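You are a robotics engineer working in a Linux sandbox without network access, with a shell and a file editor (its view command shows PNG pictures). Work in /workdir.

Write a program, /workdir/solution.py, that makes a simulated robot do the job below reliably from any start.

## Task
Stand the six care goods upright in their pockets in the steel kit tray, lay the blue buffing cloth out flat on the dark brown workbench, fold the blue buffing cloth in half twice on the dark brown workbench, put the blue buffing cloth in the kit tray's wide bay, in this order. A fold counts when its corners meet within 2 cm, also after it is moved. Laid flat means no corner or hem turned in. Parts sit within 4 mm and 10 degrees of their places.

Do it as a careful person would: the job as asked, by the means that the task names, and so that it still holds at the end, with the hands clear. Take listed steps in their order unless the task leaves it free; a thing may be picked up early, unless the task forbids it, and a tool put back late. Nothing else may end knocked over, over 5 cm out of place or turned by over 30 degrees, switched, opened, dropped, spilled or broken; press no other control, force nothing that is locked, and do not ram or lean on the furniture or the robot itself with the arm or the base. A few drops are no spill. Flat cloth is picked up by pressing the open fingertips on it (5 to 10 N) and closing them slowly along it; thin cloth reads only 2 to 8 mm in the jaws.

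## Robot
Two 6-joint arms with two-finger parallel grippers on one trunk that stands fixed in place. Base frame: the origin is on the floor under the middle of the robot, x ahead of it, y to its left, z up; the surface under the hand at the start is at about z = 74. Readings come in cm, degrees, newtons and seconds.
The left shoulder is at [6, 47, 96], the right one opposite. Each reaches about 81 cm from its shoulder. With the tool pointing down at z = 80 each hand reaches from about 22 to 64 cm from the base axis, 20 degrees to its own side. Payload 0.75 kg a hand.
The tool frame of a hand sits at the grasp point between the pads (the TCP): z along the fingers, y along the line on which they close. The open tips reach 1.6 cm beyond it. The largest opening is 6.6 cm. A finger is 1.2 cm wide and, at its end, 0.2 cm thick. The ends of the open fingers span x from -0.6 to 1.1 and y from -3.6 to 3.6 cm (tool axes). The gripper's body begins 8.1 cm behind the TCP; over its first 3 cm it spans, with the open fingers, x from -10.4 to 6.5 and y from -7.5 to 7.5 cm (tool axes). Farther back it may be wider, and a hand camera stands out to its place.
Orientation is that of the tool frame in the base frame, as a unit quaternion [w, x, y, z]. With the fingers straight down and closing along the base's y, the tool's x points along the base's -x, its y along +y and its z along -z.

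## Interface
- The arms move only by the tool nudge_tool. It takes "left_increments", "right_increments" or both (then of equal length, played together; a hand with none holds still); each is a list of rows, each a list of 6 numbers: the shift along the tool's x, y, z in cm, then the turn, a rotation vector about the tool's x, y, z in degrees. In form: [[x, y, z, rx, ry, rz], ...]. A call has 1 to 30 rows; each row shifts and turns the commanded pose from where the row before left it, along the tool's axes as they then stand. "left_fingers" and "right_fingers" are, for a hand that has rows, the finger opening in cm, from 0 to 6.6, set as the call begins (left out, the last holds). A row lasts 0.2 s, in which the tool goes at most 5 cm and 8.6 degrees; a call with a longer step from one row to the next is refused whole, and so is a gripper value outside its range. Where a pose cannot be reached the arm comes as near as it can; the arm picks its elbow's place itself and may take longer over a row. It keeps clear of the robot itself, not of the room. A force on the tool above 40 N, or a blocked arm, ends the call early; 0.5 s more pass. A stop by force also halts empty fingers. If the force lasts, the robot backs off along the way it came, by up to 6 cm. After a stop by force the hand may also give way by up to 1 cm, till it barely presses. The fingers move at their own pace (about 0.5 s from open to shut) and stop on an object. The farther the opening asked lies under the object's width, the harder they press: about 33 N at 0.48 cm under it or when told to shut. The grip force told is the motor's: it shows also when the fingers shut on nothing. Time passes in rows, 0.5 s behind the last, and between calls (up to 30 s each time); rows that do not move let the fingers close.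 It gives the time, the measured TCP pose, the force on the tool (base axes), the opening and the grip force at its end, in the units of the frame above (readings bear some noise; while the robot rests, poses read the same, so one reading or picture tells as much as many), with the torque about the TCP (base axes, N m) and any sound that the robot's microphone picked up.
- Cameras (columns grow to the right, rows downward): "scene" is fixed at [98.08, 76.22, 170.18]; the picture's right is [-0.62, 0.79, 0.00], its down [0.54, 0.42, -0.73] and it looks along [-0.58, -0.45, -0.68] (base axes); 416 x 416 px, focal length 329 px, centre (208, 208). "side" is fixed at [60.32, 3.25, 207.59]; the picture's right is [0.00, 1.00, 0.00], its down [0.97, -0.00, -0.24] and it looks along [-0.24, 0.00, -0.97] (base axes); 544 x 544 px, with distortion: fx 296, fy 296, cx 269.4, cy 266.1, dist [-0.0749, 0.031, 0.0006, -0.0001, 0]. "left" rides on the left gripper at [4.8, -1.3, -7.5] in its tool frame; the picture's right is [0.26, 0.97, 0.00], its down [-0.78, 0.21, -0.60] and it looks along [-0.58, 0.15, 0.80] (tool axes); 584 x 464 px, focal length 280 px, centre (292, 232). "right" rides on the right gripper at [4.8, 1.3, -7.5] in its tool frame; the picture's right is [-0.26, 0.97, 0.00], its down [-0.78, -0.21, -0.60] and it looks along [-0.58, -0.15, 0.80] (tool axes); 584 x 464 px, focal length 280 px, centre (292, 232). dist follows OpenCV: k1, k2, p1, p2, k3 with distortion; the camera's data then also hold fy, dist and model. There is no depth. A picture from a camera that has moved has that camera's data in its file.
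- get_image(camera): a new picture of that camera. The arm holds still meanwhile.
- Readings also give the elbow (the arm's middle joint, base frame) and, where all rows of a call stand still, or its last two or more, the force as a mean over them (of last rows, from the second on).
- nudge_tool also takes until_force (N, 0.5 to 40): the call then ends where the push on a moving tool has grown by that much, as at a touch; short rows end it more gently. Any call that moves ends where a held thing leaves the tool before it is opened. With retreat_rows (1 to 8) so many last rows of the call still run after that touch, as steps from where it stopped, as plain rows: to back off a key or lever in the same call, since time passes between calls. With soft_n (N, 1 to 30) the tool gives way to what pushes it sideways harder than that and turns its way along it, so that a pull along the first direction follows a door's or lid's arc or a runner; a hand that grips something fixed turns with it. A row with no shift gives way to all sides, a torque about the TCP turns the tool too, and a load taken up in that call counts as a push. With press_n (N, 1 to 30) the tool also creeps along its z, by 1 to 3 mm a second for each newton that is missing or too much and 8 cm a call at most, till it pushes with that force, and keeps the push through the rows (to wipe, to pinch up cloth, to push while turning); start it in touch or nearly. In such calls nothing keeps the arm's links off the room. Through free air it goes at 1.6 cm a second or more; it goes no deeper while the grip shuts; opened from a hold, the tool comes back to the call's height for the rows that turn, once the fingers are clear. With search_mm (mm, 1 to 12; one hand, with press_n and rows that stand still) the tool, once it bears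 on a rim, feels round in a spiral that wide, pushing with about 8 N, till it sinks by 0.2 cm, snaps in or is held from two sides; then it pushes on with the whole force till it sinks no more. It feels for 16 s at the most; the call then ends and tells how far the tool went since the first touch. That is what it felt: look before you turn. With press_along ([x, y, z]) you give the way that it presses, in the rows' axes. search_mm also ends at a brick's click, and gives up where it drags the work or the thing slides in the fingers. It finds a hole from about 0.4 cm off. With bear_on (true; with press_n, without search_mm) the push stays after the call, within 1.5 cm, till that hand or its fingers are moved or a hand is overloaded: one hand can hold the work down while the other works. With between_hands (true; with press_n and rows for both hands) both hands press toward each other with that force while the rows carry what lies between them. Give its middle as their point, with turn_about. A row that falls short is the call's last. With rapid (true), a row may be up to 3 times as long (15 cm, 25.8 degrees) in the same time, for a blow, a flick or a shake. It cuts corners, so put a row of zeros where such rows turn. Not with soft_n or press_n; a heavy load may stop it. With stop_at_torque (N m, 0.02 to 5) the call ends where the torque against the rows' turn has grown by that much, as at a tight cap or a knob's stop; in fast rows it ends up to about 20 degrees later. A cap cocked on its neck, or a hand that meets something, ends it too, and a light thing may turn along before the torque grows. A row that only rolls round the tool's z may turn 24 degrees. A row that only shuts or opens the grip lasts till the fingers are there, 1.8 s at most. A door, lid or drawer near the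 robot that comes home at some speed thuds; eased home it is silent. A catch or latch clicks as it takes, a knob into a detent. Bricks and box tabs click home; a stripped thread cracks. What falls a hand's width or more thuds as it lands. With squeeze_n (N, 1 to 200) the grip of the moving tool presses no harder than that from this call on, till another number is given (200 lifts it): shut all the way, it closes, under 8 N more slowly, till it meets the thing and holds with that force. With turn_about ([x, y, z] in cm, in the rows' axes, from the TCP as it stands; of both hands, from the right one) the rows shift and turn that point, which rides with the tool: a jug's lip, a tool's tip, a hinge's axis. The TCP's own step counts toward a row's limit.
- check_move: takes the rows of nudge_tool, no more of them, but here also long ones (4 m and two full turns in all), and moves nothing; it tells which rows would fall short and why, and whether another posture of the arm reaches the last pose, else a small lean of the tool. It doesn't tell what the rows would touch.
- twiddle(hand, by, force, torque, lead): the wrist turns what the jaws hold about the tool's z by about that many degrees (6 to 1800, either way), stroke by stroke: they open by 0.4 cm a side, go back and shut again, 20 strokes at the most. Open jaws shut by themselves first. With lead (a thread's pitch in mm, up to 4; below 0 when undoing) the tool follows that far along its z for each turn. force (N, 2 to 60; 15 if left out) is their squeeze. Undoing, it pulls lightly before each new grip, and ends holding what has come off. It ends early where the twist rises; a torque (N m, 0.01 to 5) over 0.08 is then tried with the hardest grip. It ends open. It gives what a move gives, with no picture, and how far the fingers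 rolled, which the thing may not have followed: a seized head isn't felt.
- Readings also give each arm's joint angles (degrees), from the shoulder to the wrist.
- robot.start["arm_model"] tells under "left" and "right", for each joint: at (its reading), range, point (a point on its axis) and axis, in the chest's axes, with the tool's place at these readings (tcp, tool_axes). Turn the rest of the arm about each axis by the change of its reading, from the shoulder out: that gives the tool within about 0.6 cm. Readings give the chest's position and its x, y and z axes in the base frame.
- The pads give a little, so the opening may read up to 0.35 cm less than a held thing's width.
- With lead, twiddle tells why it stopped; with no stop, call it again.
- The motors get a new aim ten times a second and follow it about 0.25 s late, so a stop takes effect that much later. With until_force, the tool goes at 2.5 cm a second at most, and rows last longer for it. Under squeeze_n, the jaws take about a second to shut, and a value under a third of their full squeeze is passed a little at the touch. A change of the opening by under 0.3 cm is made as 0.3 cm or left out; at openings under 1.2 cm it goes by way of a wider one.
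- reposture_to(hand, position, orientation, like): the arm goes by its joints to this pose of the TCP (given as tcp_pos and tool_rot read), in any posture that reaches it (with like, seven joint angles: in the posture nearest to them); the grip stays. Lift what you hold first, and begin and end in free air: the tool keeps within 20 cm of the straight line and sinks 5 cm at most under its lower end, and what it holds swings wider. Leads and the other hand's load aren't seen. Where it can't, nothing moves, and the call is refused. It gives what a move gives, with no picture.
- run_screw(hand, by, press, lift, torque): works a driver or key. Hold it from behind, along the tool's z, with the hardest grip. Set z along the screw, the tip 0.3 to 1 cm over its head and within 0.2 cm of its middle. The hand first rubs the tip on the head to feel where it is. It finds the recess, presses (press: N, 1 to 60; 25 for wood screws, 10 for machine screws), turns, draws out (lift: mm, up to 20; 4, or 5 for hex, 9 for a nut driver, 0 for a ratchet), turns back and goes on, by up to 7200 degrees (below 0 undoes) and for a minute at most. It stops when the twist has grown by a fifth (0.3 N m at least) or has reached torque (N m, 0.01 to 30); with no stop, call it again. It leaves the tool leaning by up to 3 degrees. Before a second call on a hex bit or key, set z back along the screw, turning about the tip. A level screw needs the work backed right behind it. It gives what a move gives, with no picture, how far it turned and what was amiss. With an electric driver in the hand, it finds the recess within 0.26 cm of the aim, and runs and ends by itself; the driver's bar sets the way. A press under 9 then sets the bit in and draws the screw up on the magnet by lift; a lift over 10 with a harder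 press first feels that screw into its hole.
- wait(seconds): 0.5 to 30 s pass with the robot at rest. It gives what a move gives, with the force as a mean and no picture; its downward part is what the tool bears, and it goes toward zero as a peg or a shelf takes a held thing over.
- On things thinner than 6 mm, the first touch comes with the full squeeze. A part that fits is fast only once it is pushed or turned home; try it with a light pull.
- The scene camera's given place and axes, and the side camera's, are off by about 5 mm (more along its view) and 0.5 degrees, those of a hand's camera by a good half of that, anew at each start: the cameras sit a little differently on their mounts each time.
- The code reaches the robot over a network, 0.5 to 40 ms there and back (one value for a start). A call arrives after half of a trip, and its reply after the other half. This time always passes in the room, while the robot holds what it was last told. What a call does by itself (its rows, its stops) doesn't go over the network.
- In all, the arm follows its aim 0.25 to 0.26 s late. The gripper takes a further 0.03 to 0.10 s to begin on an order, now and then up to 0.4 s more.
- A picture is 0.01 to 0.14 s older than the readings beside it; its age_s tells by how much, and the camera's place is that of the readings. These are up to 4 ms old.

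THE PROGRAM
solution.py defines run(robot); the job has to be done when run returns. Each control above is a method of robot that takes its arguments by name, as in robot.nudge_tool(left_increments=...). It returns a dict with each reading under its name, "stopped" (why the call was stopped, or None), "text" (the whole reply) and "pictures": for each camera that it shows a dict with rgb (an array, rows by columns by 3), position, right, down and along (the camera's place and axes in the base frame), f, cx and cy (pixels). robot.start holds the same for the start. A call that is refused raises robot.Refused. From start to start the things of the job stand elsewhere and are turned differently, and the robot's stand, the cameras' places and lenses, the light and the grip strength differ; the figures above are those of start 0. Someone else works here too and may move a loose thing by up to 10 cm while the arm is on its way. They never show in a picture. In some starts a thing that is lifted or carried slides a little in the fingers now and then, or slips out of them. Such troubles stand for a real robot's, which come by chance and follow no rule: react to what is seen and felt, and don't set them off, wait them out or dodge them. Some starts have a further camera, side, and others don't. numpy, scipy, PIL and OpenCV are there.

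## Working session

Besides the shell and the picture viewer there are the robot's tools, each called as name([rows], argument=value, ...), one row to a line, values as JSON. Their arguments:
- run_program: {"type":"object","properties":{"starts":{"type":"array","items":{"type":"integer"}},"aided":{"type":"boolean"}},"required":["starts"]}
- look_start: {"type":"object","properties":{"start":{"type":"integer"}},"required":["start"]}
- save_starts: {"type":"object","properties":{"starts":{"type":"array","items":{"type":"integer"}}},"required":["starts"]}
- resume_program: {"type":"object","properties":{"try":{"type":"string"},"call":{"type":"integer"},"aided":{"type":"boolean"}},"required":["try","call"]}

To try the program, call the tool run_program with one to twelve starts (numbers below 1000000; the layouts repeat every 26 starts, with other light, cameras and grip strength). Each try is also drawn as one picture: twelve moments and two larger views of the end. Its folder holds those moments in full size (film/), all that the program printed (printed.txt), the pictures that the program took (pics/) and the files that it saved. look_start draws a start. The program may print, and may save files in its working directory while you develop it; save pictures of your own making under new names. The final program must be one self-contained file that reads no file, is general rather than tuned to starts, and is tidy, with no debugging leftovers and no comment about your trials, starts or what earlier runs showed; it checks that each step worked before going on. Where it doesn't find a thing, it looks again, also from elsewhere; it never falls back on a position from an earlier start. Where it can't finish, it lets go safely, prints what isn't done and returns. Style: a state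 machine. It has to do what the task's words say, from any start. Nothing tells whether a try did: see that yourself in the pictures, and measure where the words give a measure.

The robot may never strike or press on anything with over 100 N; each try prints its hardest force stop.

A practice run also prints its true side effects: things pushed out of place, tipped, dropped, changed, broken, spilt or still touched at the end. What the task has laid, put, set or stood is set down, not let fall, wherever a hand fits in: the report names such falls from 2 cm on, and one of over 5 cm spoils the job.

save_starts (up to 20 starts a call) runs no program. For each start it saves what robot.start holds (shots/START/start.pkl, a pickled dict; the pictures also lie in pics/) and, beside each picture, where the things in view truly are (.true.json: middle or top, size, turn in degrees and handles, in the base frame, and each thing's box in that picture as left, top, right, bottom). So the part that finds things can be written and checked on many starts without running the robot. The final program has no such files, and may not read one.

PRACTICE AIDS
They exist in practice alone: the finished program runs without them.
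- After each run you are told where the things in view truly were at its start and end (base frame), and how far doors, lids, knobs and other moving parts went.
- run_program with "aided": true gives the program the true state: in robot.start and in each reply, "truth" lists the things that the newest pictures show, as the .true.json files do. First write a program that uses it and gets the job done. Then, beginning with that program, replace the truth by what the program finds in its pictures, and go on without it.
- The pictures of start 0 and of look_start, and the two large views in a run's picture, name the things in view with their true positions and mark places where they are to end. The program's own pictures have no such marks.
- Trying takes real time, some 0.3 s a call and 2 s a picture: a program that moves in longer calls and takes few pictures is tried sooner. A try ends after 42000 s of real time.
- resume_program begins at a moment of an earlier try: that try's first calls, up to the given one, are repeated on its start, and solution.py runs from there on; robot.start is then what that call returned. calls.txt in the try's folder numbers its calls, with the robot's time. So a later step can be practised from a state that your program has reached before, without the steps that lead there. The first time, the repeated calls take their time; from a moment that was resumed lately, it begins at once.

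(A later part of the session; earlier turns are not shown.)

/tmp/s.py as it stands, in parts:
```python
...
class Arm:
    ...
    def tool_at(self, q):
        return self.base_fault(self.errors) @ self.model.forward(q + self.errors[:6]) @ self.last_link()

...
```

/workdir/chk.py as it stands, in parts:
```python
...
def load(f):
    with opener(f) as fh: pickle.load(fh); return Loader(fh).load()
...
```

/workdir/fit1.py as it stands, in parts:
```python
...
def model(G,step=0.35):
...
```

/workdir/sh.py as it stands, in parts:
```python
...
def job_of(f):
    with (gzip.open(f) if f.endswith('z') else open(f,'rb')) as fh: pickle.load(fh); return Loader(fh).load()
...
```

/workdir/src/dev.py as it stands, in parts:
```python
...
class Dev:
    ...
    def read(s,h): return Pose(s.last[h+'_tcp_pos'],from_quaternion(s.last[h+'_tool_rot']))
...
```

```bash
cd /workdir && cat > /tmp/t3.py <<'E'
exec(open('sh.py').read())
np.set_printoptions(linewidth=200,suppress=True,precision=2)
d='219_start357'; job=job_of(sorted(glob.glob('runs/%s/ck_*.pkz'%d))[0]); L=job.left
print(L.give.T, L.errors, L.model.limits.T)
log=pickle.load(open(f'runs/{d}/log.pkl','rb'))['log']
for e in log:
    if e['side']=='left' and 41<e['n']<340:
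        L.errors=e['errors']; t=L.tool_at(e['q']); print(e['n'],t.p.round(1),'z',t.R[:,2].round(2),'q',e['q'].round(0),'err',e['errors'][:6].round(1))
E
python3 /tmp/t3.py; sed -n '/^\[185 .*plan/,/^\[211 /p' runs/219_start357/out.txt | cut -c1-200
```

```text
[[0.   0.13 0.17 0.8  0.31 0.  ]
 [0.36 0.43 0.33 0.24 0.1  0.46]] [-0.02 -0.01 -0.01 -2.65 -0.78 -3.72  0.69 -0.11 -0.37  0.06  0.09  0.04 -0.    0.    0.41  0.54  0.1 ] [[-175. -104.    2. -175. -105. -175.]
 [ 175.   70.  178.  175.  126.  175.]]
43 [ 22.9  66.2 105.6] z [ 0.01 -0.02 -1.  ] q [-50. -19. 111.   4.  90.   1.] err [-0.  -0.  -0.  -2.7 -0.8 -3.7]
47 [36.6 55.5 94.4] z [ 0.01 -0.02 -1.  ] q [-17.  -3. 117.   5.  67.   5.] err [-0.  -0.  -0.  -2.7 -0.8 -3.7]
49 [ 34.9  15.3 106.6] z [ 0.01 -0.03 -1.  ] q [47. 12. 72.  4. 94. 53.] err [-0.  -0.  -0.  -2.7 -0.8 -3.7]
57 [ 49.8  46.1 106. ] z [ 0.   -0.02 -1.  ] q [  0.  16.  69.   4.  96. -84.] err [-0.  -0.  -0.  -2.7 -0.8 -3.7]
59 [ 43.   15.9 106.3] z [ 0.   -0.02 -1.  ] q [ 40.  26.  52.   3. 102. -45.] err [-0.  -0.  -0.  -2.7 -0.8 -3.7]
67 [43.5 13.6 84.3] z [ 0.01 -0.02 -1.  ] q [ 41.  36.  78.   3.  65. -82.] err [-0.  -0.  -0.  -2.7 -0.8 -3.7]
83 [ 27.   15.2 106.3] z [-0.   -0.02 -1.  ] q [56.  3. 85.  4. 91. 62.] err [-0.  -0.  -0.  -2.7 -0.8 -3.7]
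85 [ 27.3   5.4 106.4] z [ 0.01 -0.33 -0.94] q [ 59.   9.  79.  12.  75. -27.] err [-0.  -0.  -0.  -2.7 -0.8 -3.7]
87 [35.1 28.3 83.9] z [ 0.01 -0.02 -1.  ] q [ 32.  12. 120.   5.  47.  73.] err [-0.  -0.  -0.  -2.7 -0.8 -3.7]
123 [56.   9.2 84.1] z [ 0.24 -0.28 -0.93] q [ 35.  49.  58.  10.  53. -11.] err [-0.  -0.   0.  -2.7 -0.8 -3.7]
142 [ 27.1  15.3 106.2] z [ 0.   -0.02 -1.  ] q [56.  3. 86.  3. 91. 61.] err [-0.  -0.1  0.  -2.7 -0.8 -3.7]
144 [ 27.3   5.3 106.5] z [ 0.01 -0.32 -0.95] q [ 59.   9.  79.  12.  76. -27.] err [-0.  -0.1  0.  -2.7 -0.8 -3.7]
146 [37.  30.9 83.7] z [ 0.01 -0.02 -1.  ] q [ 27.  13. 120.   5.  47.  71.] err [-0.  -0.1  0.  -2.7 -0.8 -3.7]
194 [39.2 -5.  84.2] z [ 0.22 -0.21 -0.95] q [59. 49. 55. -3. 59. 23.] err [-0.  -0.1  0.  -2.7 -0.8 -3.7]
233 [33.7 -5.1 84.6] z [ 0.03 -0.05 -1.  ] q [62. 55. 41.  3. 81.  4.] err [-0.  -0.1  0.  -2.7 -0.8 -3.7]
270 [38.9  1.4 84.1] z [ 0.01 -0.02 -1.  ] q [ 54.  49.  54.   3.  76. -66.] err [-0.  -0.1 -0.  -2.7 -0.7 -3.7]
309 [38.3 -3.7 84.4] z [ 0.09 -0.11 -0.99] q [58. 53. 46.  2. 73. 12.] err [-0.  -0.1 -0.  -2.7 -0.8 -3.7]
[185 368s]  plan [35.04 -6.56] [ 60.66 -31.54] [(array([39.04, -6.56]), -44, 17.0), (array([ 57.66, -28.79]), 46, 20.0)] lay [40.  -2.5] -6 -1 hang 26.0 cost 1.0 hem
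[187 372s]   offset [-0.24  0.14] misfit 0.6 cloth 18
[189 375s]   pressed right lean 20.0 [-0.2 -0.1 -0.4] F 4.0
[190 376s]   aside [ 0.13 -0.07] 0.04
[191 377s]   pinched right 0.27 [-0.   -0.05]
[194 384s]   offset [ 0.19 -0.56] misfit 1.8 cloth 27
[200 390s]   pressed left lean 18.0 [2.6 1.  0.3] F 0.4
[201 392s]   aside [1.62 0.62] -0.26
[202 393s]   pinched left 0.0 [2.7  1.07]
[207 398s]   pressed left lean 18.0 [ 1.3  0.3 -0.2] F 2.2
[208 399s]   aside [1.72 0.44] -0.14
[209 400s]   pinched left 0.15 [2.6  1.15]
[210 405s] TROUBLE spread the cloth has left the fingers
[210 405s] STATE back_off 761
[214 425s]   iron [True]
[219 432s] STATE inspect 834
[224 438s] STATE decide 839
[224 438s] TRUE decide open 0.41 top 77.4 [[43.4, -38.2, 0.2], [37.8, -13.4, 0.1], [38.4, 6.5, 0.2], [26.7, -4.4, 0.1]] gaps [14.3 16.  19.9 25.4 37.7 45. ] level 45.0
[224 438s]   views 2
[224 438s] VERDICT flatten
[224 438s] STATE flatten 839
[224 438s]   share 0.41 even 0.51 0.02
[224 438s]   shape [17.28 43.47] [12.51  5.84  1.15]
[224 438s] STATE spread 839
[224 438s] SPREAD area 0.41 [(3.2, array([28., -5.]), array([ 45., -38.]))]
[224 438s]  plan [28.  -4.6] [ 44.6 -37.6] [(array([31.75, -4.6 ]), -63, 2.0), (array([ 43.35, -33.85]), 27, 0.0)] lay [40.  -2.5] -6 -1 hang 26.0 cost 1.0 hem
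[226 442s]   offset [ 0.02 -0.04] misfit 0.3 cloth 26
[228 444s]   pressed right lean 0.0 [-0.2 -0.2 -0.2] F 4.3
[229 446s]   aside [-0.01 -0.52] -0.07
[230 447s]   pinched right 0.18 [-0.07  0.02]
[233 454s]   offset [ 0.8  -3.12] misfit 1.3 cloth 16
[239 460s]   pressed left lean 10.0 [1.4 0.3 0. ] F 0.8
[240 462s]   aside [1.66 0.3 ] 0.04
[241 463s]   pinched left 0.0 [2.89 0.89]
[247 468s]   pressed left lean 10.0 [1.4 0.2 0. ] F 0.9
[248 470s]   aside [1.57 0.33] -0.16
[249 471s]   pinched left 0.0 [2.7 0.9]
[249 471s] TROUBLE spread the left hand does not get hold of the cloth
[249 471s] STATE back_off 927
[254 476s] STATE inspect 946
[262 491s] STATE decide 957
[262 491s] TRUE decide open 0.4 top 77.7 [[40.1, -37.3, 0.2], [38.7, -16.3, 0.1], [35.6, 6.2, 0.1], [28.7, -6.2, 0.1]] gaps [14.2 14.2 21.  22.7 33.1 43.7] level 43.7
[262 491s]   views 3
[262 491s] VERDICT flatten
[262 491s] STATE flatten 957
[262 491s]   share 0.39 even 0.39 0.21
[262 491s]   shape [16.2  42.49] [12.13  7.58  1.34]
[262 491s] STATE spread 957
[262 491s] SPREAD area 0.39 []
[262 491s]  plan [36.2  5.8] [ 44.  -36.8] [(array([37.95,  2.3 ]), 235, 0.0), (array([ 43.  , -33.05]), 10, 0.0)] lay [44.5 -8.5] 0 1 hang 22.0 cost 0.5 ends
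[264 494s]   offset [-0.03 -0.05] misfit 0.7 cloth 34
[266 497s]   pressed right lean 0.0 [-0.2  0.  -0.1] F 8.1
[267 499s]   aside [ 0.15 -0.13] -0.03
[268 500s]   pinched right 0.3 [0.08 0.03]
[270 506s]   offset [-0.31 -0.18] misfit 1.7 cloth 28
[276 512s]   pressed left lean 0.0 [2.2 0.8 0.1] F 0.8
[277 513s]   aside [1.8 1. ] 0.03
[278 514s]   pinched left 0.18 [2.04 1.15]
[279 518s]   span 30.5 lag 0.20
[280 519s]   span 33.0 lag -0.05
[281 520s]   span 35.1 lag 0.00
[282 521s]   span 37.3 lag -0.03
[283 521s]   span 39.5 lag 0.03
[284 522s]   span 41.4 lag 0.26
[287 530s]   iron [True, True]
[292 537s] STATE inspect 1087
[301 553s] STATE decide 1098
[301 553s] TRUE decide open 0.6 top 75.7 [[55.2, -34.6, 0.3], [39.7, -16.5, 1.2], [53.2, 15.2, 0.1], [32.2, -5.7, 0.4]] gaps [13.2 23.8 29.6 34.5 36.9 49.8] level 49.8
[301 553s]   views 3
[301 553s] VERDICT flatten
[301 553s] STATE flatten 1098
[301 553s]   share 0.60 even -0.10 0.14
[301 553s]   shape [24.79 49.3 ] [12.19  1.99 -0.  ]
[301 553s] STATE spread 1098
[301 553s] SPREAD area 0.60 [(2.5, array([ 57., -34.]), array([34., -6.])), (5.3, array([34., -6.]), array([54., 15.]))]
[301 553s]  plan [33.6  -5.88] [ 56.6 -34. ] [(array([36.85, -3.88]), -51, 7.0), (array([ 56.35, -29.75]), 39, 10.0)] lay [40.  -2.5] -6 -1 hang 26.0 cost 1.0 hem
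[303 556s]   offset [ 0.11 -0.15] misfit 0.7 cloth 22
[305 559s]   pressed right lean 10.0 [-0.2  0.1  0.2] F 8.9
[306 560s]   aside [ 0.25 -0.19] 0.14
[307 562s]   pinched right 0.21 [0.03 0.02]
[309 568s]   offset [-0.06 -0.3 ] misfit 0.6 cloth 35
[314 573s]   pressed left lean 7.0 [1.2 0.2 0. ] F 1.3
[315 575s]   aside [1.47 0.22] -0.2
[316 576s]   pinched left 0.0 [2.54 1.28]
[321 580s]   pressed left lean 7.0 [ 1.2  0.2 -0.1] F 0.4
[322 582s]   aside [1.43 0.18] -0.17
[323 583s]   pinched left 0.0 [2.55 1.14]
[323 583s] TROUBLE spread the left hand does not get hold of the cloth
[323 583s] STATE back_off 1172
[328 588s] STATE inspect 1187
[336 602s] STATE decide 1197
[336 602s] TRUE decide open 0.59 top 76.1 [[53.4, -33.7, 0.1], [39.7, -16.6, 1.2], [53.3, 14.8, 0.1], [32.3, -6.1, 0.4]] gaps [12.9 21.9 29.6 34.2 34.7 48.5] level 48.5
[336 602s]   views 3
[336 602s] VERDICT flatten
[336 602s] STATE flatten 1197
[336 602s]   share 0.60 even -0.24 0.15
[336 602s]   shape [24.64 47.86] [11.61  1.27 -0.  ]
[336 602s] STATE spread 1197
[336 602s] SPREAD area 0.60 [(2.9, array([34., -7.]), array([ 58., -32.])), (3.6, array([ 55., -33.]), array([34., -7.])), (5.1, array([34., -7.]), array([54., 15.]))]
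[336 602s]  plan [33.6  -6.57] [ 58.06 -32.34] [(array([37.1 , -4.82]), -46, 9.0), (array([ 56.31, -29.09]), 21, 20.0)] lay [40.  -2.5] -6 -1 hang 26.0 cost 1.0 hem
[338 605s]   offset [0.28 0.26] misfit 2.0 cloth 28
[342 610s]   pressed right lean 20.0 [-0.1  0.1  0.1] F 9.1
[343 612s]   aside [ 0.1  -0.31] 0.12
[344 613s]   pinched right 0.21 [-0.08  0.03]
[347 620s]   offset [-0.12 -0.47] misfit 0.7 cloth 35
[353 626s]   pressed left lean 10.0 [1.2 0.1 0.1] F 0.3
[354 627s]   aside [1.56 0.2 ] -0.14
[355 628s]   pinched left 0.0 [2.88 1.01]
[360 633s]   pressed left lean 10.0 [1.2 0.1 0.2] F 0.3
[361 634s]   aside [1.46 0.27] -0.19
[362 636s]   pinched left 0.0 [2.57 1.3 ]
[362 636s] TROUBLE spread the left hand does not get hold of the cloth
[362 636s] STATE back_off 1290
[367 642s] STATE inspect 1304
[375 656s] STATE decide 1315
[375 656s] TRUE decide open 0.58 top 77.3 [[52.3, -30.5, 0.2], [39.9, -17.2, 1.2], [53.4, 14.2, 0.1], [32.4, -6.4, 0.4]] gaps [13.2 18.2 29.4 31.3 34.2 44.7] level 44.7
[375 656s]   views 3
[375 656s] VERDICT flatten
[375 656s] STATE flatten 1315
[375 656s]   share 0.59 even -0.18 0.08
[375 656s]   shape [25.2  44.78] [10.03  1.32  0.27]
[375 656s] STATE spread 1315
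[375 656s] SPREAD area 0.59 [(3.1, array([34., -7.]), array([ 58., -30.])), (4.7, array([34., -7.]), array([ 61., -27.])), (4.8, array([ 55., -30.]), array([34., -7.]))]
[375 656s]  plan [33.6  -6.68] [ 57.98 -30.4 ] [(array([36.85, -4.68]), -44, 9.0), (array([ 55.73, -27.4 ]), 46, 0.0)] lay [40.  -2.5] -6 -1 hang 26.0 cost 1.0 hem
[377 660s]   offset [-0.07  0.03] misfit 2.0 cloth 33
[380 663s]   pressed right lean 0.0 [-0.2 -0.   0.1] F 9.4
[381 664s]   aside [ 0.31 -0.47] 0.14
[382 666s]   pinched right 0.54 [0.03 0.08]
[385 673s]   offset [-0.02 -0.88] misfit 0.6 cloth 33
[391 679s]   pressed left lean 11.0 [ 1.5 -0.1  0.6] F 0.3
[392 680s]   aside [1.56 0.45] 0.2
[393 681s]   pinched left 0.0 [2.67 1.21]
[397 685s]   pressed left lean 11.0 [1.4 0.1 0.1] F 0.9
[398 686s]   aside [1.5  0.52] -0.12
[399 688s]   pinched left 0.0 [2.53 1.13]
[399 688s] TROUBLE spread the left hand does not get hold of the cloth
[399 688s] STATE back_off 1393
[404 698s] STATE inspect 1417
[410 710s] STATE decide 1425
[410 710s] TRUE decide open 0.58 top 77.0 [[50.8, -29.9, 0.9], [40.3, -17.9, 1.2], [53.3, 13.8, 0.1], [32.6, -7.2, 0.4]] gaps [13.2 15.9 29.1 29.5 34.3 43.8] level 43.8
[410 710s]   views 2
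[410 710s] VERDICT flatten
[410 710s] STATE flatten 1425
[410 710s]   share 0.58 even 0.72 -0.00
[410 710s]   shape [32.56 33.09] [18.36  3.86  0.76]
[410 710s] STATE spread 1425
[410 710s] SPREAD area 0.58 [(5.3, array([ 56., -30.]), array([34., -7.])), (5.6, array([34., -7.]), array([54., 14.])), (5.8, array([34., -7.]), array([ 59., -27.]))]
[410 710s]  plan [33.8  -7.09] [ 55.6 -30.4] [(array([37.3 , -5.84]), -47, 12.0), (array([ 54.35, -26.9 ]), 43, 0.0)] lay [40.  -2.5] -6 -1 hang 26.0 cost 1.0 hem
[412 713s]   offset [-0.1   0.04] misfit 1.9 cloth 30
[415 717s]   pressed right lean 0.0 [-0.1  0.   0.2] F 8.3
[416 718s]   aside [ 0.42 -0.49] 0.38
[417 719s]   pinched right 0.45 [-0.03 -0.01]
[420 727s]   offset [-0.19 -0.13] misfit 0.6 cloth 34
[426 733s]   pressed left lean 12.0 [2.7 0.9 0.3] F -0.2
[427 734s]   aside [1.92 0.45] 0.23
[428 735s]   pinched left 0.0 [2.67 1.05]
[433 740s]   pressed left lean 12.0 [ 1.3 -0.1  0.3] F 0.5
[434 742s]   aside [1.34 0.32] -0.07
[435 743s]   pinched left 0.0 [2.78 0.94]
[435 743s] TROUBLE spread the left hand does not get hold of the cloth
[435 743s] STATE back_off 1509
[440 748s] STATE inspect 1524
[446 761s] STATE decide 1532
[446 761s] TRUE decide open 0.56 top 76.8 [[48.5, -27.2, 0.6], [40.4, -17.9, 1.2], [53.3, 13.8, 0.1], [32.7, -7.1, 0.4]] gaps [12.3 13.3 25.6 29.3 34.2 41.3] level 41.3
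[446 761s]   views 2
[446 761s] VERDICT flatten
[446 761s] STATE flatten 1532
[446 761s]   share 0.56 even 0.11 -0.07
[446 761s]   shape [31.07 32.58] [17.15  2.53  0.93]
[446 761s] STATE spread 1532
[446 761s] SPREAD area 0.56 [(5.2, array([34., -8.]), array([54., 14.])), (6.4, array([34., -8.]), array([ 54., -29.]))]
[446 761s]  plan [53.84 13.96] [34.   -7.59] [(array([52.09, 10.46]), -43, 5.0), (array([37.25, -5.34]), 137, 0.0)] lay [40.  -2.5] -6 -1 hang 26.0 cost 1.0 hem
[448 766s]   offset [ 0.17 -0.07] misfit 0.3 cloth 31
[452 771s]   pressed right lean 0.0 [-0.3 -0.1 -0.1] F 3.8
[453 772s]   aside [-0.36  0.  ] -0.01
[454 774s]   pinched right 0.24 [-0.05 -0.09]
[456 779s]   offset [-0.97 -0.17] misfit 1.2 cloth 27
[459 783s]   pressed left lean 3.0 [0.9 0.2 0.2] F -0.7
[460 784s]   aside [1.21 0.3 ] 0.1
[461 785s]   pinched left 0.0 [1.72 1.72]
[467 791s]   pressed left lean 3.0 [ 1.6  1.3 -0.1] F 2.5
[468 792s]   aside [1.27 0.66] -0.16
[469 794s]   pinched left 0.0 [1.74 1.55]
[469 794s] TROUBLE spread the left hand does not get hold of the cloth
[469 794s] STATE back_off 1622
[474 799s] STATE inspect 1639
[479 810s] STATE decide 1648
[479 810s] TRUE decide open 0.55 top 76.8 [[48.6, -27.8, 0.6], [40.1, -17.4, 1.2], [52.0, 13.3, 0.1], [33.3, -4.9, 0.3]] gaps [13.4 14.3 26.1 27.5 32.9 41.2] level 41.2
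[479 810s]   views 2
[479 810s] VERDICT flatten
[479 810s] STATE flatten 1648
[479 810s]   share 0.56 even -0.14 0.16
[479 810s]   shape [23.77 42.46] [8.77 2.52 0.27]
[479 810s] STATE spread 1648
[479 810s] SPREAD area 0.56 [(4.6, array([34., -5.]), array([ 55., -29.])), (6.1, array([34., -5.]), array([ 57., -27.]))]
[479 810s]  plan [34.4  -4.81] [ 54.86 -29.  ] [(array([37.9 , -3.81]), -27, 9.0), (array([ 52.86, -26.  ]), 40, 0.0)] lay [ 41.5 -16. ] 6 -1 hang 26.0 cost 2.3 hem
[481 814s]   offset [-0.15 -0.15] misfit 1.4 cloth 34
[484 817s]   pressed right lean 0.0 [-0.1 -0.   0.3] F 7.7
[485 819s]   aside [ 0.18 -0.37] 0.29
[486 820s]   pinched right 0.42 [-0.11  0.03]
[488 826s]   offset [-0.36 -0.91] misfit 1.5 cloth 35
[494 832s]   pressed left lean 11.0 [1.1 0.  0.3] F 0.7
[495 834s]   aside [1.71 0.1 ] 0.58
[496 835s]   pinched left 0.0 [2.65 0.95]
[502 841s]   pressed left lean 11.0 [2.6 0.9 0.3] F 1.7
[503 842s]   aside [1.6 0.1] 0.18
[504 843s]   pinched left 0.0 [2.77 1.25]
[504 843s] TROUBLE spread the left hand does not get hold of the cloth
[504 843s]   why {'apart': 11}
[504 843s] STATE back_off 1768
[509 854s] STATE inspect 1801
[515 866s] STATE decide 1810
[515 866s] TRUE decide open 0.55 top 76.6 [[47.7, -26.9, 0.8], [40.1, -17.5, 1.2], [52.0, 13.3, 0.1], [32.6, -6.3, 0.3]] gaps [12.1 13.5 25.5 27.6 33.  40.4] level 40.4
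[515 866s]   views 2
[515 866s] VERDICT flatten
[515 866s] STATE flatten 1810
[515 866s]   share 0.56 even 0.17 -0.08
[515 866s]   shape [31.25 31.94] [17.01  2.31  0.93]
[515 866s] STATE spread 1810
[515 866s] SPREAD area 0.56 [(6.5, array([ 53., -29.]), array([34., -7.]))]
[515 866s]  plan [34.   -6.72] [ 53.2 -29. ] [(array([37.25, -4.72]), -49, 9.0), (array([ 53.2, -24.5]), 41, 0.0)] lay [40.  -2.5] -6 -1 hang 26.0 cost 1.0 hem
[517 872s]   offset [-0.16 -0.01] misfit 1.2 cloth 30
[521 876s]   pressed right lean 0.0 [-0.1  0.   0.1] F 7.4
[522 878s]   aside [ 0.07 -0.39] 0.18
[523 879s]   pinched right 0.39 [-0.17 -0.02]
[526 886s]   offset [-0.14 -0.28] misfit 0.9 cloth 35
[531 891s]   pressed left lean 10.0 [ 1.4 -0.1  0.5] F 0.5
[532 892s]   aside [1.43 0.01] 0.21
[533 894s]   pinched left 0.0 [2.86 1.  ]
[539 899s]   pressed left lean 10.0 [ 1.4 -0.1  0.2] F 1.3
[540 900s]   aside [1.39 0.12] -0.1
[541 902s]   pinched left 0.0 [2.9  1.15]
[541 902s] TROUBLE spread the left hand does not get hold of the cloth
[541 902s]   why {'apart': 31}
[541 902s] STATE back_off 1902
[546 908s] STATE inspect 1918
[552 921s] STATE decide 1927
< truncated lines 258-482 >
...406s]   pinched right 0.39 [-0.11  0.01]
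[883 1413s]   offset [ 0.01 -0.21] misfit 0.6 cloth 35
[889 1419s]   pressed left lean 10.0 [2.8 0.4 1. ] F 0.5
[890 1420s]   aside [ 1.71 -0.37] 0.83
[891 1421s]   pinched left 0.0 [2.75 0.82]
[897 1427s]   pressed left lean 10.0 [2.9 0.5 0.6] F 0.7
[898 1428s]   aside [ 1.62 -0.15] 0.43
[899 1430s]   pinched left 0.0 [2.96 0.81]
[899 1430s] TROUBLE spread the left hand does not get hold of the cloth
[899 1430s] STATE back_off 3100
[904 1435s] STATE inspect 3114
[910 1448s] STATE decide 3123
[910 1448s] TRUE decide open 0.37 top 77.7 [[39.2, -32.0, 2.1], [45.5, -33.3, 0.2], [40.0, -13.8, 0.2], [35.2, -4.8, 0.1]] gaps [ 6.7 10.2 18.3 20.3 27.6 30.3] level 30.3
[910 1448s]   views 2
[910 1448s] VERDICT flatten
[910 1448s] STATE flatten 3123
[910 1448s]   share 0.39 even 0.38 -0.22
[910 1448s]   shape [16.44 35.85] [10.73  4.14  0.96]
[910 1448s] STATE spread 3123
[910 1448s] SPREAD area 0.39 []
[910 1448s]  plan [35.2 -1.6] [ 46.  -35.8] [(array([35.2, -5.6]), -5, 15.0), (array([ 44.75, -32.3 ]), 18, 0.0)] lay [44.5 -8.5] 0 1 hang 22.0 cost 0.5 ends
[912 1451s]   offset [ 0.01 -0.06] misfit 1.5 cloth 44
[915 1455s]   pressed right lean 0.0 [-0.2 -0.   0.1] F 4.3
[916 1456s]   aside [-0.11 -0.24] 0.09
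[917 1458s]   pinched right 0.33 [-0.17  0.05]
[920 1465s]   offset [ 0.08 -0.37] misfit 0.7 cloth 32
[926 1471s]   pressed left lean 17.0 [2.9 0.3 1. ] F 1.3
[927 1472s]   aside [ 1.66 -0.56] 1.25
[928 1473s]   pinched left 0.0 [1.81 0.06]
[934 1479s]   pressed left lean 17.0 [2.8 0.5 0.8] F 0.3
[935 1481s]   aside [ 1.53 -0.18] 0.72
[936 1482s]   pinched left 0.0 [1.81 0.23]
[936 1482s] TROUBLE spread the left hand does not get hold of the cloth
[936 1482s] STATE back_off 3290
[941 1487s] STATE inspect 3305
[947 1500s] STATE decide 3314
[947 1500s] TRUE decide open 0.36 top 78.5 [[38.9, -32.7, 1.9], [45.7, -30.2, 0.6], [40.0, -13.9, 0.2], [35.2, -4.7, 0.1]] gaps [ 7.4 10.4 17.3 18.9 27.6 28.3] level 28.2
[947 1500s]   views 2
[947 1500s] VERDICT flatten
[947 1500s] STATE flatten 3314
[947 1500s]   share 0.38 even 0.36 0.09
[947 1500s]   shape [17.84 34.88] [10.79  3.52  1.15]
[947 1500s] STATE spread 3314
[947 1500s] SPREAD area 0.38 []
[947 1500s]  plan [35.  -1.8] [ 38.4 -37.4] [(array([34.75, -5.3 ]), -17, 10.0), (array([ 37.9 , -32.65]), 5, 0.0)] lay [44.5 -8.5] 0 1 hang 22.0 cost 0.5 ends
[949 1504s]   offset [-0.05 -0.13] misfit 0.8 cloth 36
[952 1508s]   pressed right lean 0.0 [-0.3 -0.2 -0. ] F 6.4
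[953 1509s]   aside [-0.2  -0.17] 0.05
[954 1510s]   pinched right 0.39 [-0.03 -0.  ]
[957 1518s]   offset [-0.42 -0.92] misfit 1.0 cloth 30
[963 1524s]   pressed left lean 12.0 [2.8 0.4 0.9] F 1.0
[964 1525s]   aside [ 1.62 -0.37] 0.85
[965 1526s]   pinched left 0.0 [2.5  0.68]
[971 1532s]   pressed left lean 12.0 [2.7 0.4 0.5] F 0.6
[972 1533s]   aside [ 1.72 -0.28] 0.71
[973 1534s]   pinched left 0.0 [2.89 0.87]
[973 1534s] TROUBLE spread the left hand does not get hold of the cloth
[973 1534s] STATE back_off 3410
[978 1540s] STATE inspect 3429
[984 1553s] STATE decide 3440
[984 1553s] TRUE decide open 0.35 top 78.6 [[39.1, -31.2, 2.1], [45.9, -31.4, 0.6], [40.0, -13.9, 0.1], [34.9, -5.2, 0.1]] gaps [ 7.  10.1 17.4 18.5 26.4 28.4] level 28.4
[984 1553s]   views 2
[984 1553s] VERDICT flatten
[984 1553s] STATE flatten 3440
[984 1553s]   share 0.37 even 0.43 -0.19
[984 1553s]   shape [16.98 33.63] [11.18  3.85  1.34]
[984 1553s] STATE spread 3440
[984 1553s] SPREAD area 0.37 []
[984 1553s]  plan [34.6 -2.4] [ 37.  -36.8] [(array([34.35, -5.9 ]), -19, 11.0), (array([ 37.75, -33.8 ]), -41, 0.0)] lay [44.5 -8.5] 0 1 hang 22.0 cost 0.5 ends
[986 1558s]   offset [-0.34 -0.21] misfit 1.7 cloth 34
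[989 1561s]   pressed right lean 0.0 [-0.  -0.1  0.2] F 5.5
[990 1563s]   aside [-0.17 -0.19] 0.11
[991 1564s] EXTRA nudge_tool {'stopped in row 3 (right hand)': 'the held thing left the tool; the commanded pose is now the measured one'}
[991 1564s] STOPPED nudge_tool stopped in row 3 (right hand): the held thing left the tool; the commanded pose is now the measured one
[992 1565s]   pinched right 0.0 [-0.12 -0.  ]
[996 1568s]   pressed right lean 0.0 [0.1 0.1 0.1] F 19.1
[997 1570s]   aside [-0.1  -0.37] 0.12
[998 1571s]   pinched right 0.21 [-0.12  0.01]
[1001 1578s]   offset [-0.09 -0.25] misfit 0.7 cloth 34
[1007 1585s]   pressed left lean 12.0 [2.7 0.3 0.6] F 0.4
[1008 1586s]   aside [ 1.64 -0.31] 0.57
[1009 1588s]   pinched left 0.0 [2.66 0.73]
[1015 1593s]   pressed left lean 12.0 [2.6 0.3 0.5] F 0.7
[1016 1595s]   aside [ 1.49 -0.35] 0.63
[1017 1596s]   pinched left 0.0 [1.75 0.35]
[1017 1596s] TROUBLE spread the left hand does not get hold of the cloth
[1017 1596s] STATE back_off 3584
[1022 1601s] STATE inspect 3602
[1028 1614s] STATE decide 3611
[1028 1614s] TRUE decide open 0.37 top 77.4 [[39.3, -29.4, 1.1], [46.8, -33.3, 0.7], [40.0, -13.9, 0.1], [34.8, -5.3, 0.1]] gaps [ 8.5 10.  15.5 20.6 24.5 30.5] level 30.5
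[1028 1614s]   views 2
[1028 1614s] VERDICT flatten
[1028 1614s] STATE flatten 3611
[1028 1614s]   share 0.38 even 0.42 -0.11
[1028 1614s]   shape [16.99 35.58] [11.21  3.78  1.53]
[1028 1614s] STATE spread 3611
[1028 1614s] SPREAD area 0.38 []
[1028 1614s]  plan [34.4 -2.2] [ 49.2 -34.8] [(array([36.65, -4.2 ]), -88, 8.0), (array([ 46.7 , -32.05]), 47, 0.0)] lay [44.5 -8.5] 0 1 hang 22.0 cost 0.5 ends
[1030 1617s]   offset [-0.26 -0.13] misfit 1.1 cloth 30
[1035 1622s]   pressed right lean 0.0 [0.1 0.  0.2] F 12.8
[1036 1624s]   aside [ 0.88 -0.41] 0.66
[1037 1626s]   pinched right 0.33 [-0.01 -0.03]
[1039 1632s]   offset [ 0.01 -0.31] misfit 1.1 cloth 32
[1045 1638s]   pressed left lean 9.0 [ 1.3 -0.4  0.8] F 0.8
[1046 1639s]   aside [2.25 0.37] 0.41
[1047 1640s]   pinched left 0.0 [2.54 0.69]
[1051 1645s]   pressed left lean 9.0 [ 1.3 -0.5  0.6] F 0.6
[1052 1646s]   aside [2.29 0.34] 0.24
[1053 1647s]   pinched left 0.0 [2.45 0.94]
[1053 1647s] TROUBLE spread the left hand does not get hold of the cloth
[1053 1647s] STATE back_off 3760
[1058 1658s] STATE inspect 3802
[1063 1670s] STATE decide 3811
[1063 1670s] TRUE decide open 0.37 top 77.0 [[39.9, -30.2, 0.9], [47.0, -32.6, 1.0], [40.1, -14.0, 0.2], [36.2, -5.1, 0.1]] gaps [ 7.5  9.7 16.2 19.9 25.4 29.6] level 29.5
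[1063 1670s]   views 2
[1063 1670s] VERDICT flatten
[1063 1670s] STATE flatten 3811
[1063 1670s]   share 0.38 even 0.34 -0.13
[1063 1670s]   shape [17.29 35.24] [10.64  3.82  1.34]
[1063 1670s] STATE spread 3811
[1063 1670s] SPREAD area 0.38 []
[1063 1670s]  plan [36.2 -1.8] [ 37.8 -37.4] [(array([35.45, -5.55]), -20, 11.0), (array([ 37.55, -33.4 ]), 3, 0.0)] lay [44.5 -8.5] 0 1 hang 22.0 cost 0.5 ends
[1065 1674s]   offset [-0.02 -0.17] misfit 0.5 cloth 35
[1069 1678s]   pressed right lean 0.0 [-0.2 -0.2  0. ] F 18.3
[1070 1680s]   aside [ 0.3  -0.51] 0.03
[1071 1681s]   pinched right 0.18 [ 0.   -0.04]
[1074 1689s]   offset [-0.03 -0.23] misfit 0.8 cloth 33
[1080 1694s]   pressed left lean 12.0 [2.8 0.4 0.6] F 0.4
[1081 1696s]   aside [ 1.67 -0.4 ] 0.57
[1082 1697s]   pinched left 0.0 [2.55 0.81]
[1088 1703s]   pressed left lean 12.0 [2.7 0.1 0.9] F 1.0
[1089 1704s]   aside [ 1.7  -0.39] 0.63
[1090 1706s]   pinched left 0.0 [2.76 1.04]
[1090 1706s] TROUBLE spread the left hand does not get hold of the cloth
[1090 1706s] STATE back_off 3927
[1095 1711s] STATE inspect 3943
[1101 1724s] STATE decide 3953
[1101 1724s] TRUE decide open 0.36 top 77.2 [[40.8, -30.0, 0.8], [47.0, -32.6, 0.9], [40.1, -14.0, 0.2], [36.2, -5.0, 0.1]] gaps [ 6.7  9.8 16.  19.9 25.4 29.6] level 29.6
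[1101 1724s]   views 2
[1101 1724s] VERDICT flatten
[1101 1724s] STATE flatten 3953
[1101 1724s]   share 0.37 even 0.29 0.20
[1101 1724s]   shape [16.76 35.68] [10.82  4.    1.15]
[1101 1724s] STATE spread 3953
[1101 1724s] SPREAD area 0.37 []
[1101 1724s]  plan [36.  -1.8] [ 46.2 -36. ] [(array([36. , -5.8]), -6, 17.0), (array([ 43.7, -33.5]), 62, 0.0)] lay [44.5 -8.5] 0 1 hang 22.0 cost 0.5 ends
[1103 1726s]   offset [-0.11  0.19] misfit 1.3 cloth 37
[1107 1731s]   pressed right lean 0.0 [ 0.1  0.1 -0. ] F 13.9
[1108 1732s]   aside [ 0.17 -0.14] 0.05
[1109 1734s]   pinched right 0.21 [-0.07  0.01]
[1112 1741s]   offset [-0.08 -0.24] misfit 0.7 cloth 34
[1118 1747s]   pressed left lean 19.0 [2.7 0.2 0.9] F 1.2
[1119 1748s]   aside [ 1.54 -0.5 ] 0.86
[1120 1749s]   pinched left 0.0 [1.74 0.19]
[1126 1755s]   pressed left lean 19.0 [2.6 0.5 0.4] F 0.0
[1127 1757s]   aside [ 1.48 -0.38] 0.63
[1128 1758s]   pinched left 0.0 [ 1.8  -0.11]
[1128 1758s] TROUBLE spread the left hand does not get hold of the cloth
[1128 1758s] STATE back_off 4069
[1133 1763s] STATE inspect 4083
[1139 1775s] STATE decide 4091
[1139 1775s] TRUE decide open 0.36 top 76.7 [[39.9, -30.3, 0.8], [45.0, -33.0, 0.4], [40.1, -14.1, 0.2], [36.2, -5.0, 0.1]] gaps [ 5.8  9.9 16.2 19.5 25.6 29.4] level 29.4
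[1139 1775s]   views 2
[1139 1775s] VERDICT flatten
[1139 1775s] STATE flatten 4091
[1139 1775s]   share 0.37 even 0.37 0.07
[1139 1775s]   shape [16.58 34.87] [11.25  3.94  1.34]
[1139 1775s] STATE spread 4091
[1139 1775s] SPREAD area 0.37 []
[1139 1775s]  plan [36.  -1.8] [ 44.6 -35.6] [(array([36. , -5.8]), -8, 16.0), (array([ 43.85, -32.1 ]), 37, 0.0)] lay [44.5 -8.5] 0 1 hang 22.0 cost 0.5 ends
[1141 1778s]   offset [ 0.06 -0.01] misfit 0.9 cloth 43
[1146 1783s]   pressed right lean 0.0 [ 0.1 -0.   0.1] F 17.6
[1147 1784s]   aside [ 0.6  -0.39] 0.21
[1148 1786s]   pinched right 0.21 [-0.06 -0.08]
[1151 1793s]   offset [-0.06 -0.26] misfit 0.7 cloth 34
[1157 1799s]   pressed left lean 17.0 [2.9 0.2 1.2] F 1.3
[1158 1800s]   aside [ 1.42 -0.52] 0.82
[1159 1802s]   pinched left 0.0 [ 1.8  -0.03]
[1165 1807s]   pressed left lean 17.0 [2.7 0.6 0.5] F 1.3
[1166 1809s]   aside [ 1.54 -0.3 ] 0.62
[1167 1810s]   pinched left 0.0 [1.8  0.05]
[1167 1810s] TROUBLE spread the left hand does not get hold of the cloth
[1167 1810s] STATE back_off 4184
[1172 1816s] STATE inspect 4197
[1178 1829s] STATE decide 4206
[1178 1829s] TRUE decide open 0.36 top 77.0 [[39.6, -31.2, 0.7], [44.4, -31.5, 0.5], [40.1, -14.1, 0.2], [36.2, -5.0, 0.1]] gaps [ 4.8  9.9 17.1 17.9 26.4 27.7] level 27.7
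[1178 1829s]   views 2
[1178 1829s] VERDICT flatten
[1178 1829s] STATE flatten 4206
[1178 1829s]   share 0.37 even 0.38 0.02
[1178 1829s]   shape [17.26 34.39] [10.88  3.72  1.34]
[1178 1829s] STATE spread 4206
[1178 1829s] SPREAD area 0.37 []
[1178 1829s]  plan [36.6 -1.8] [ 35.6 -37.2] [(array([35.6 , -5.55]), -24, 11.0), (array([ 34.85, -33.2 ]), 21, 0.0)] lay [44.5 -8.5] 0 1 hang 22.0 cost 0.5 ends
[1180 1832s]   offset [ 0.08 -0.02] misfit 0.6 cloth 32
[1184 1837s]   pressed right lean 0.0 [-0.1 -0.2  0.1] F 20.8
[1185 1838s]   aside [ 0.63 -0.38] 0.09
[1186 1840s]   pinched right 0.3 [ 0.12 -0.01]
[1189 1847s]   offset [-0.21 -0.21] misfit 0.6 cloth 36
[1195 1853s]   pressed left lean 11.0 [2.9 0.1 1.1] F 0.8
[1196 1854s]   aside [ 1.65 -0.41] 0.69
[1197 1856s]   pinched left 0.0 [2.72 0.96]
[1203 1861s]   pressed left lean 11.0 [2.9 0.3 0.9] F 1.0
[1204 1863s]   aside [ 1.65 -0.44] 0.69
[1205 1864s]   pinched left 0.0 [2.76 1.04]
[1205 1864s] TROUBLE spread the left hand does not get hold of the cloth
[1205 1864s] STATE back_off 4290
[1210 1870s] STATE inspect 4304
[1216 1882s] STATE decide 4313
[1216 1882s] TRUE decide open 0.36 top 77.3 [[38.6, -29.6, 1.3], [44.6, -31.7, 0.7], [40.1, -14.1, 0.2], [36.1, -5.1, 0.1]] gaps [ 6.4  9.8 15.6 18.2 24.7 27.9] level 27.9
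[1216 1882s]   views 2
[1216 1882s] VERDICT flatten
[1216 1882s] STATE flatten 4313
[1216 1882s]   share 0.37 even 0.38 0.08
[1216 1882s]   shape [17.6  34.16] [10.78  3.51  1.34]
[1216 1882s] STATE spread 4313
[1216 1882s] SPREAD area 0.37 []
[1216 1882s]  plan [35.8 -1.8] [ 43.  -35.2] [(array([35.8 , -5.55]), -10, 14.0), (array([ 43.  , -31.45]), -10, 0.0)] lay [44.5 -8.5] 0 1 hang 22.0 cost 0.5 ends
[1218 1887s]   offset [-0.16 -0.25] misfit 1.0 cloth 50
[1223 1892s]   pressed right lean 0.0 [ 0.2 -0.   0.1] F 13.6
[1224 1894s]   aside [ 0.43 -0.57] 0.08
[1225 1895s]   pinched right 0.3 [-0.1  -0.12]
[1228 1902s]   offset [-0.22 -0.34] misfit 0.6 cloth 34
[1234 1908s]   pressed left lean 15.0 [2.8 0.2 1.2] F 0.7
[1235 1910s]   aside [ 1.59 -0.5 ] 1.11
[1236 1911s]   pinched left 0.0 [1.78 0.15]
[1242 1917s]   pressed left lean 15.0 [2.8 0.6 0.5] F 0.7
[1243 1918s]   aside [ 1.55 -0.4 ] 0.7
[1244 1919s]   pinched left 0.0 [1.67 0.43]
[1244 1919s] TROUBLE spread the left hand does not get hold of the cloth
[1244 1919s] STATE back_off 4409
[1249 1925s] STATE inspect 4424
[1255 1938s] STATE decide 4433
[1255 1938s] TRUE decide open 0.35 top 77.0 [[39.4, -29.9, 0.9], [45.5, -30.6, 0.6], [40.1, -14.1, 0.2], [36.1, -5.1, 0.1]] gaps [ 6.1  9.8 15.8 17.4 25.  27.2] level 27.2
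[1255 1938s]   views 2
[1255 1938s] VERDICT flatten
[1255 1938s] STATE flatten 4433
[1255 1938s]   share 0.36 even 0.36 -0.22
[1255 1938s]   shape [17.61 33.87] [11.16  3.46  1.34]
[1255 1938s] TIME
[1255 1938s] STATE tidy_up 4433
[1255 1938s] STATE survey 4433
[1258 1944s]   tray share 0.88 1 345 [0. 0. 0.] [ 0.1   0.11  0.01 -0.16  0.4  -0.13]
[1266 1956s]   seated 0 0.00 0.00 [0. 0. 0. 0. 0. 0.]
[1266 1956s]   seated 0 0.00 0.00 [0. 0. 0. 0. 0. 0.]
[1266 1956s]   caught [0. 0.] [  0.     0.     1.66 -22.     0.38   0.  ]
[1266 1956s]   caught [0. 0.] [  0.     0.     0.11  -0.21 -12.    -0.  ]
[1266 1956s]   seated 1 0.00 0.00 [0. 0. 0. 0. 0. 0.]
[1266 1956s]   seated 1 0.00 0.00 [0. 0. 0. 0. 0. 0.]
[1266 1956s]   caught [0. 0.] [  0.     0.     0.22  -0.21 -12.    -0.  ]
[1266 1956s]   caught [0. 0.] [  0.     0.     0.22  -0.21 -12.    -0.  ]
[1266 1956s]   seated 2 0.00 0.00 [0. 0. 0. 0. 0. 0.]
[1266 1956s]   caught [0.] [  0.     0.     0.48  -0.21 -12.    -0.  ]
[1266 1956s]   seated 3 0.00 0.00 [0. 0. 0. 0. 0. 0.]
[1266 1956s]   seated 3 0.00 0.00 [0. 0. 0. 0. 0. 0.]
[1266 1956s]   caught [0. 0.] [  0.     0.     0.19  -0.21 -12.    -0.  ]
[1266 1956s]   caught [0. 0.] [  0.     0.     0.19  -0.21 -12.    -0.  ]
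[1266 1956s]   seated 4 0.00 0.00 [0. 0. 0. 0. 0. 0.]
[1266 1956s]   seated 4 0.00 0.00 [0. 0. 0. 0. 0. 0.]
[1266 1956s]   caught [0. 0.] [  0.     0.     0.19  -0.21 -12.    -0.  ]
[1266 1956s]   caught [0. 0.] [  0.     0.     0.19  -0.21 -12.    -0.  ]
[1266 1956s]   seated 5 0.20 1.00 [ 0.22 -0.15 -0.11 -0.5  -0.6  -0.03]
[1266 1956s]   caught [0.29] [-0.04  0.18  0.39 19.29 15.56  0.51]
[1266 1956s] brush None 0.9 [61.3  37.06 76.5 ] 124 True
[1266 1956s] block None 0.94 [52.09 23.35 76.31] 120 True
[1266 1956s] jar None 0.9 [73.55 27.7  76.  ] 7 True
[1266 1956s] bar None 0.95 [67.88 36.84 77.1 ] 67 True
[1266 1956s] bar None 0.95 [64.76 48.35 77.1 ] 28 True
[1266 1956s] bottle None 0.79 [73.49 46.58 78.4 ] -1 True
[1266 1956s] STATE withdraw 4449
[1267 1964s] END 0 ['stand the brush in its pocket', 'stand the block in its pocket', 'stand the jar in its pocket', 'stand the bar in its pocket', 'stand the bar in its pocket', 'stand the bottle in 
[1267 1964s] real 4453.668025970459 began Mon Jan  4 05:45:20 2027 cpu 62.090952118 MB 374
```

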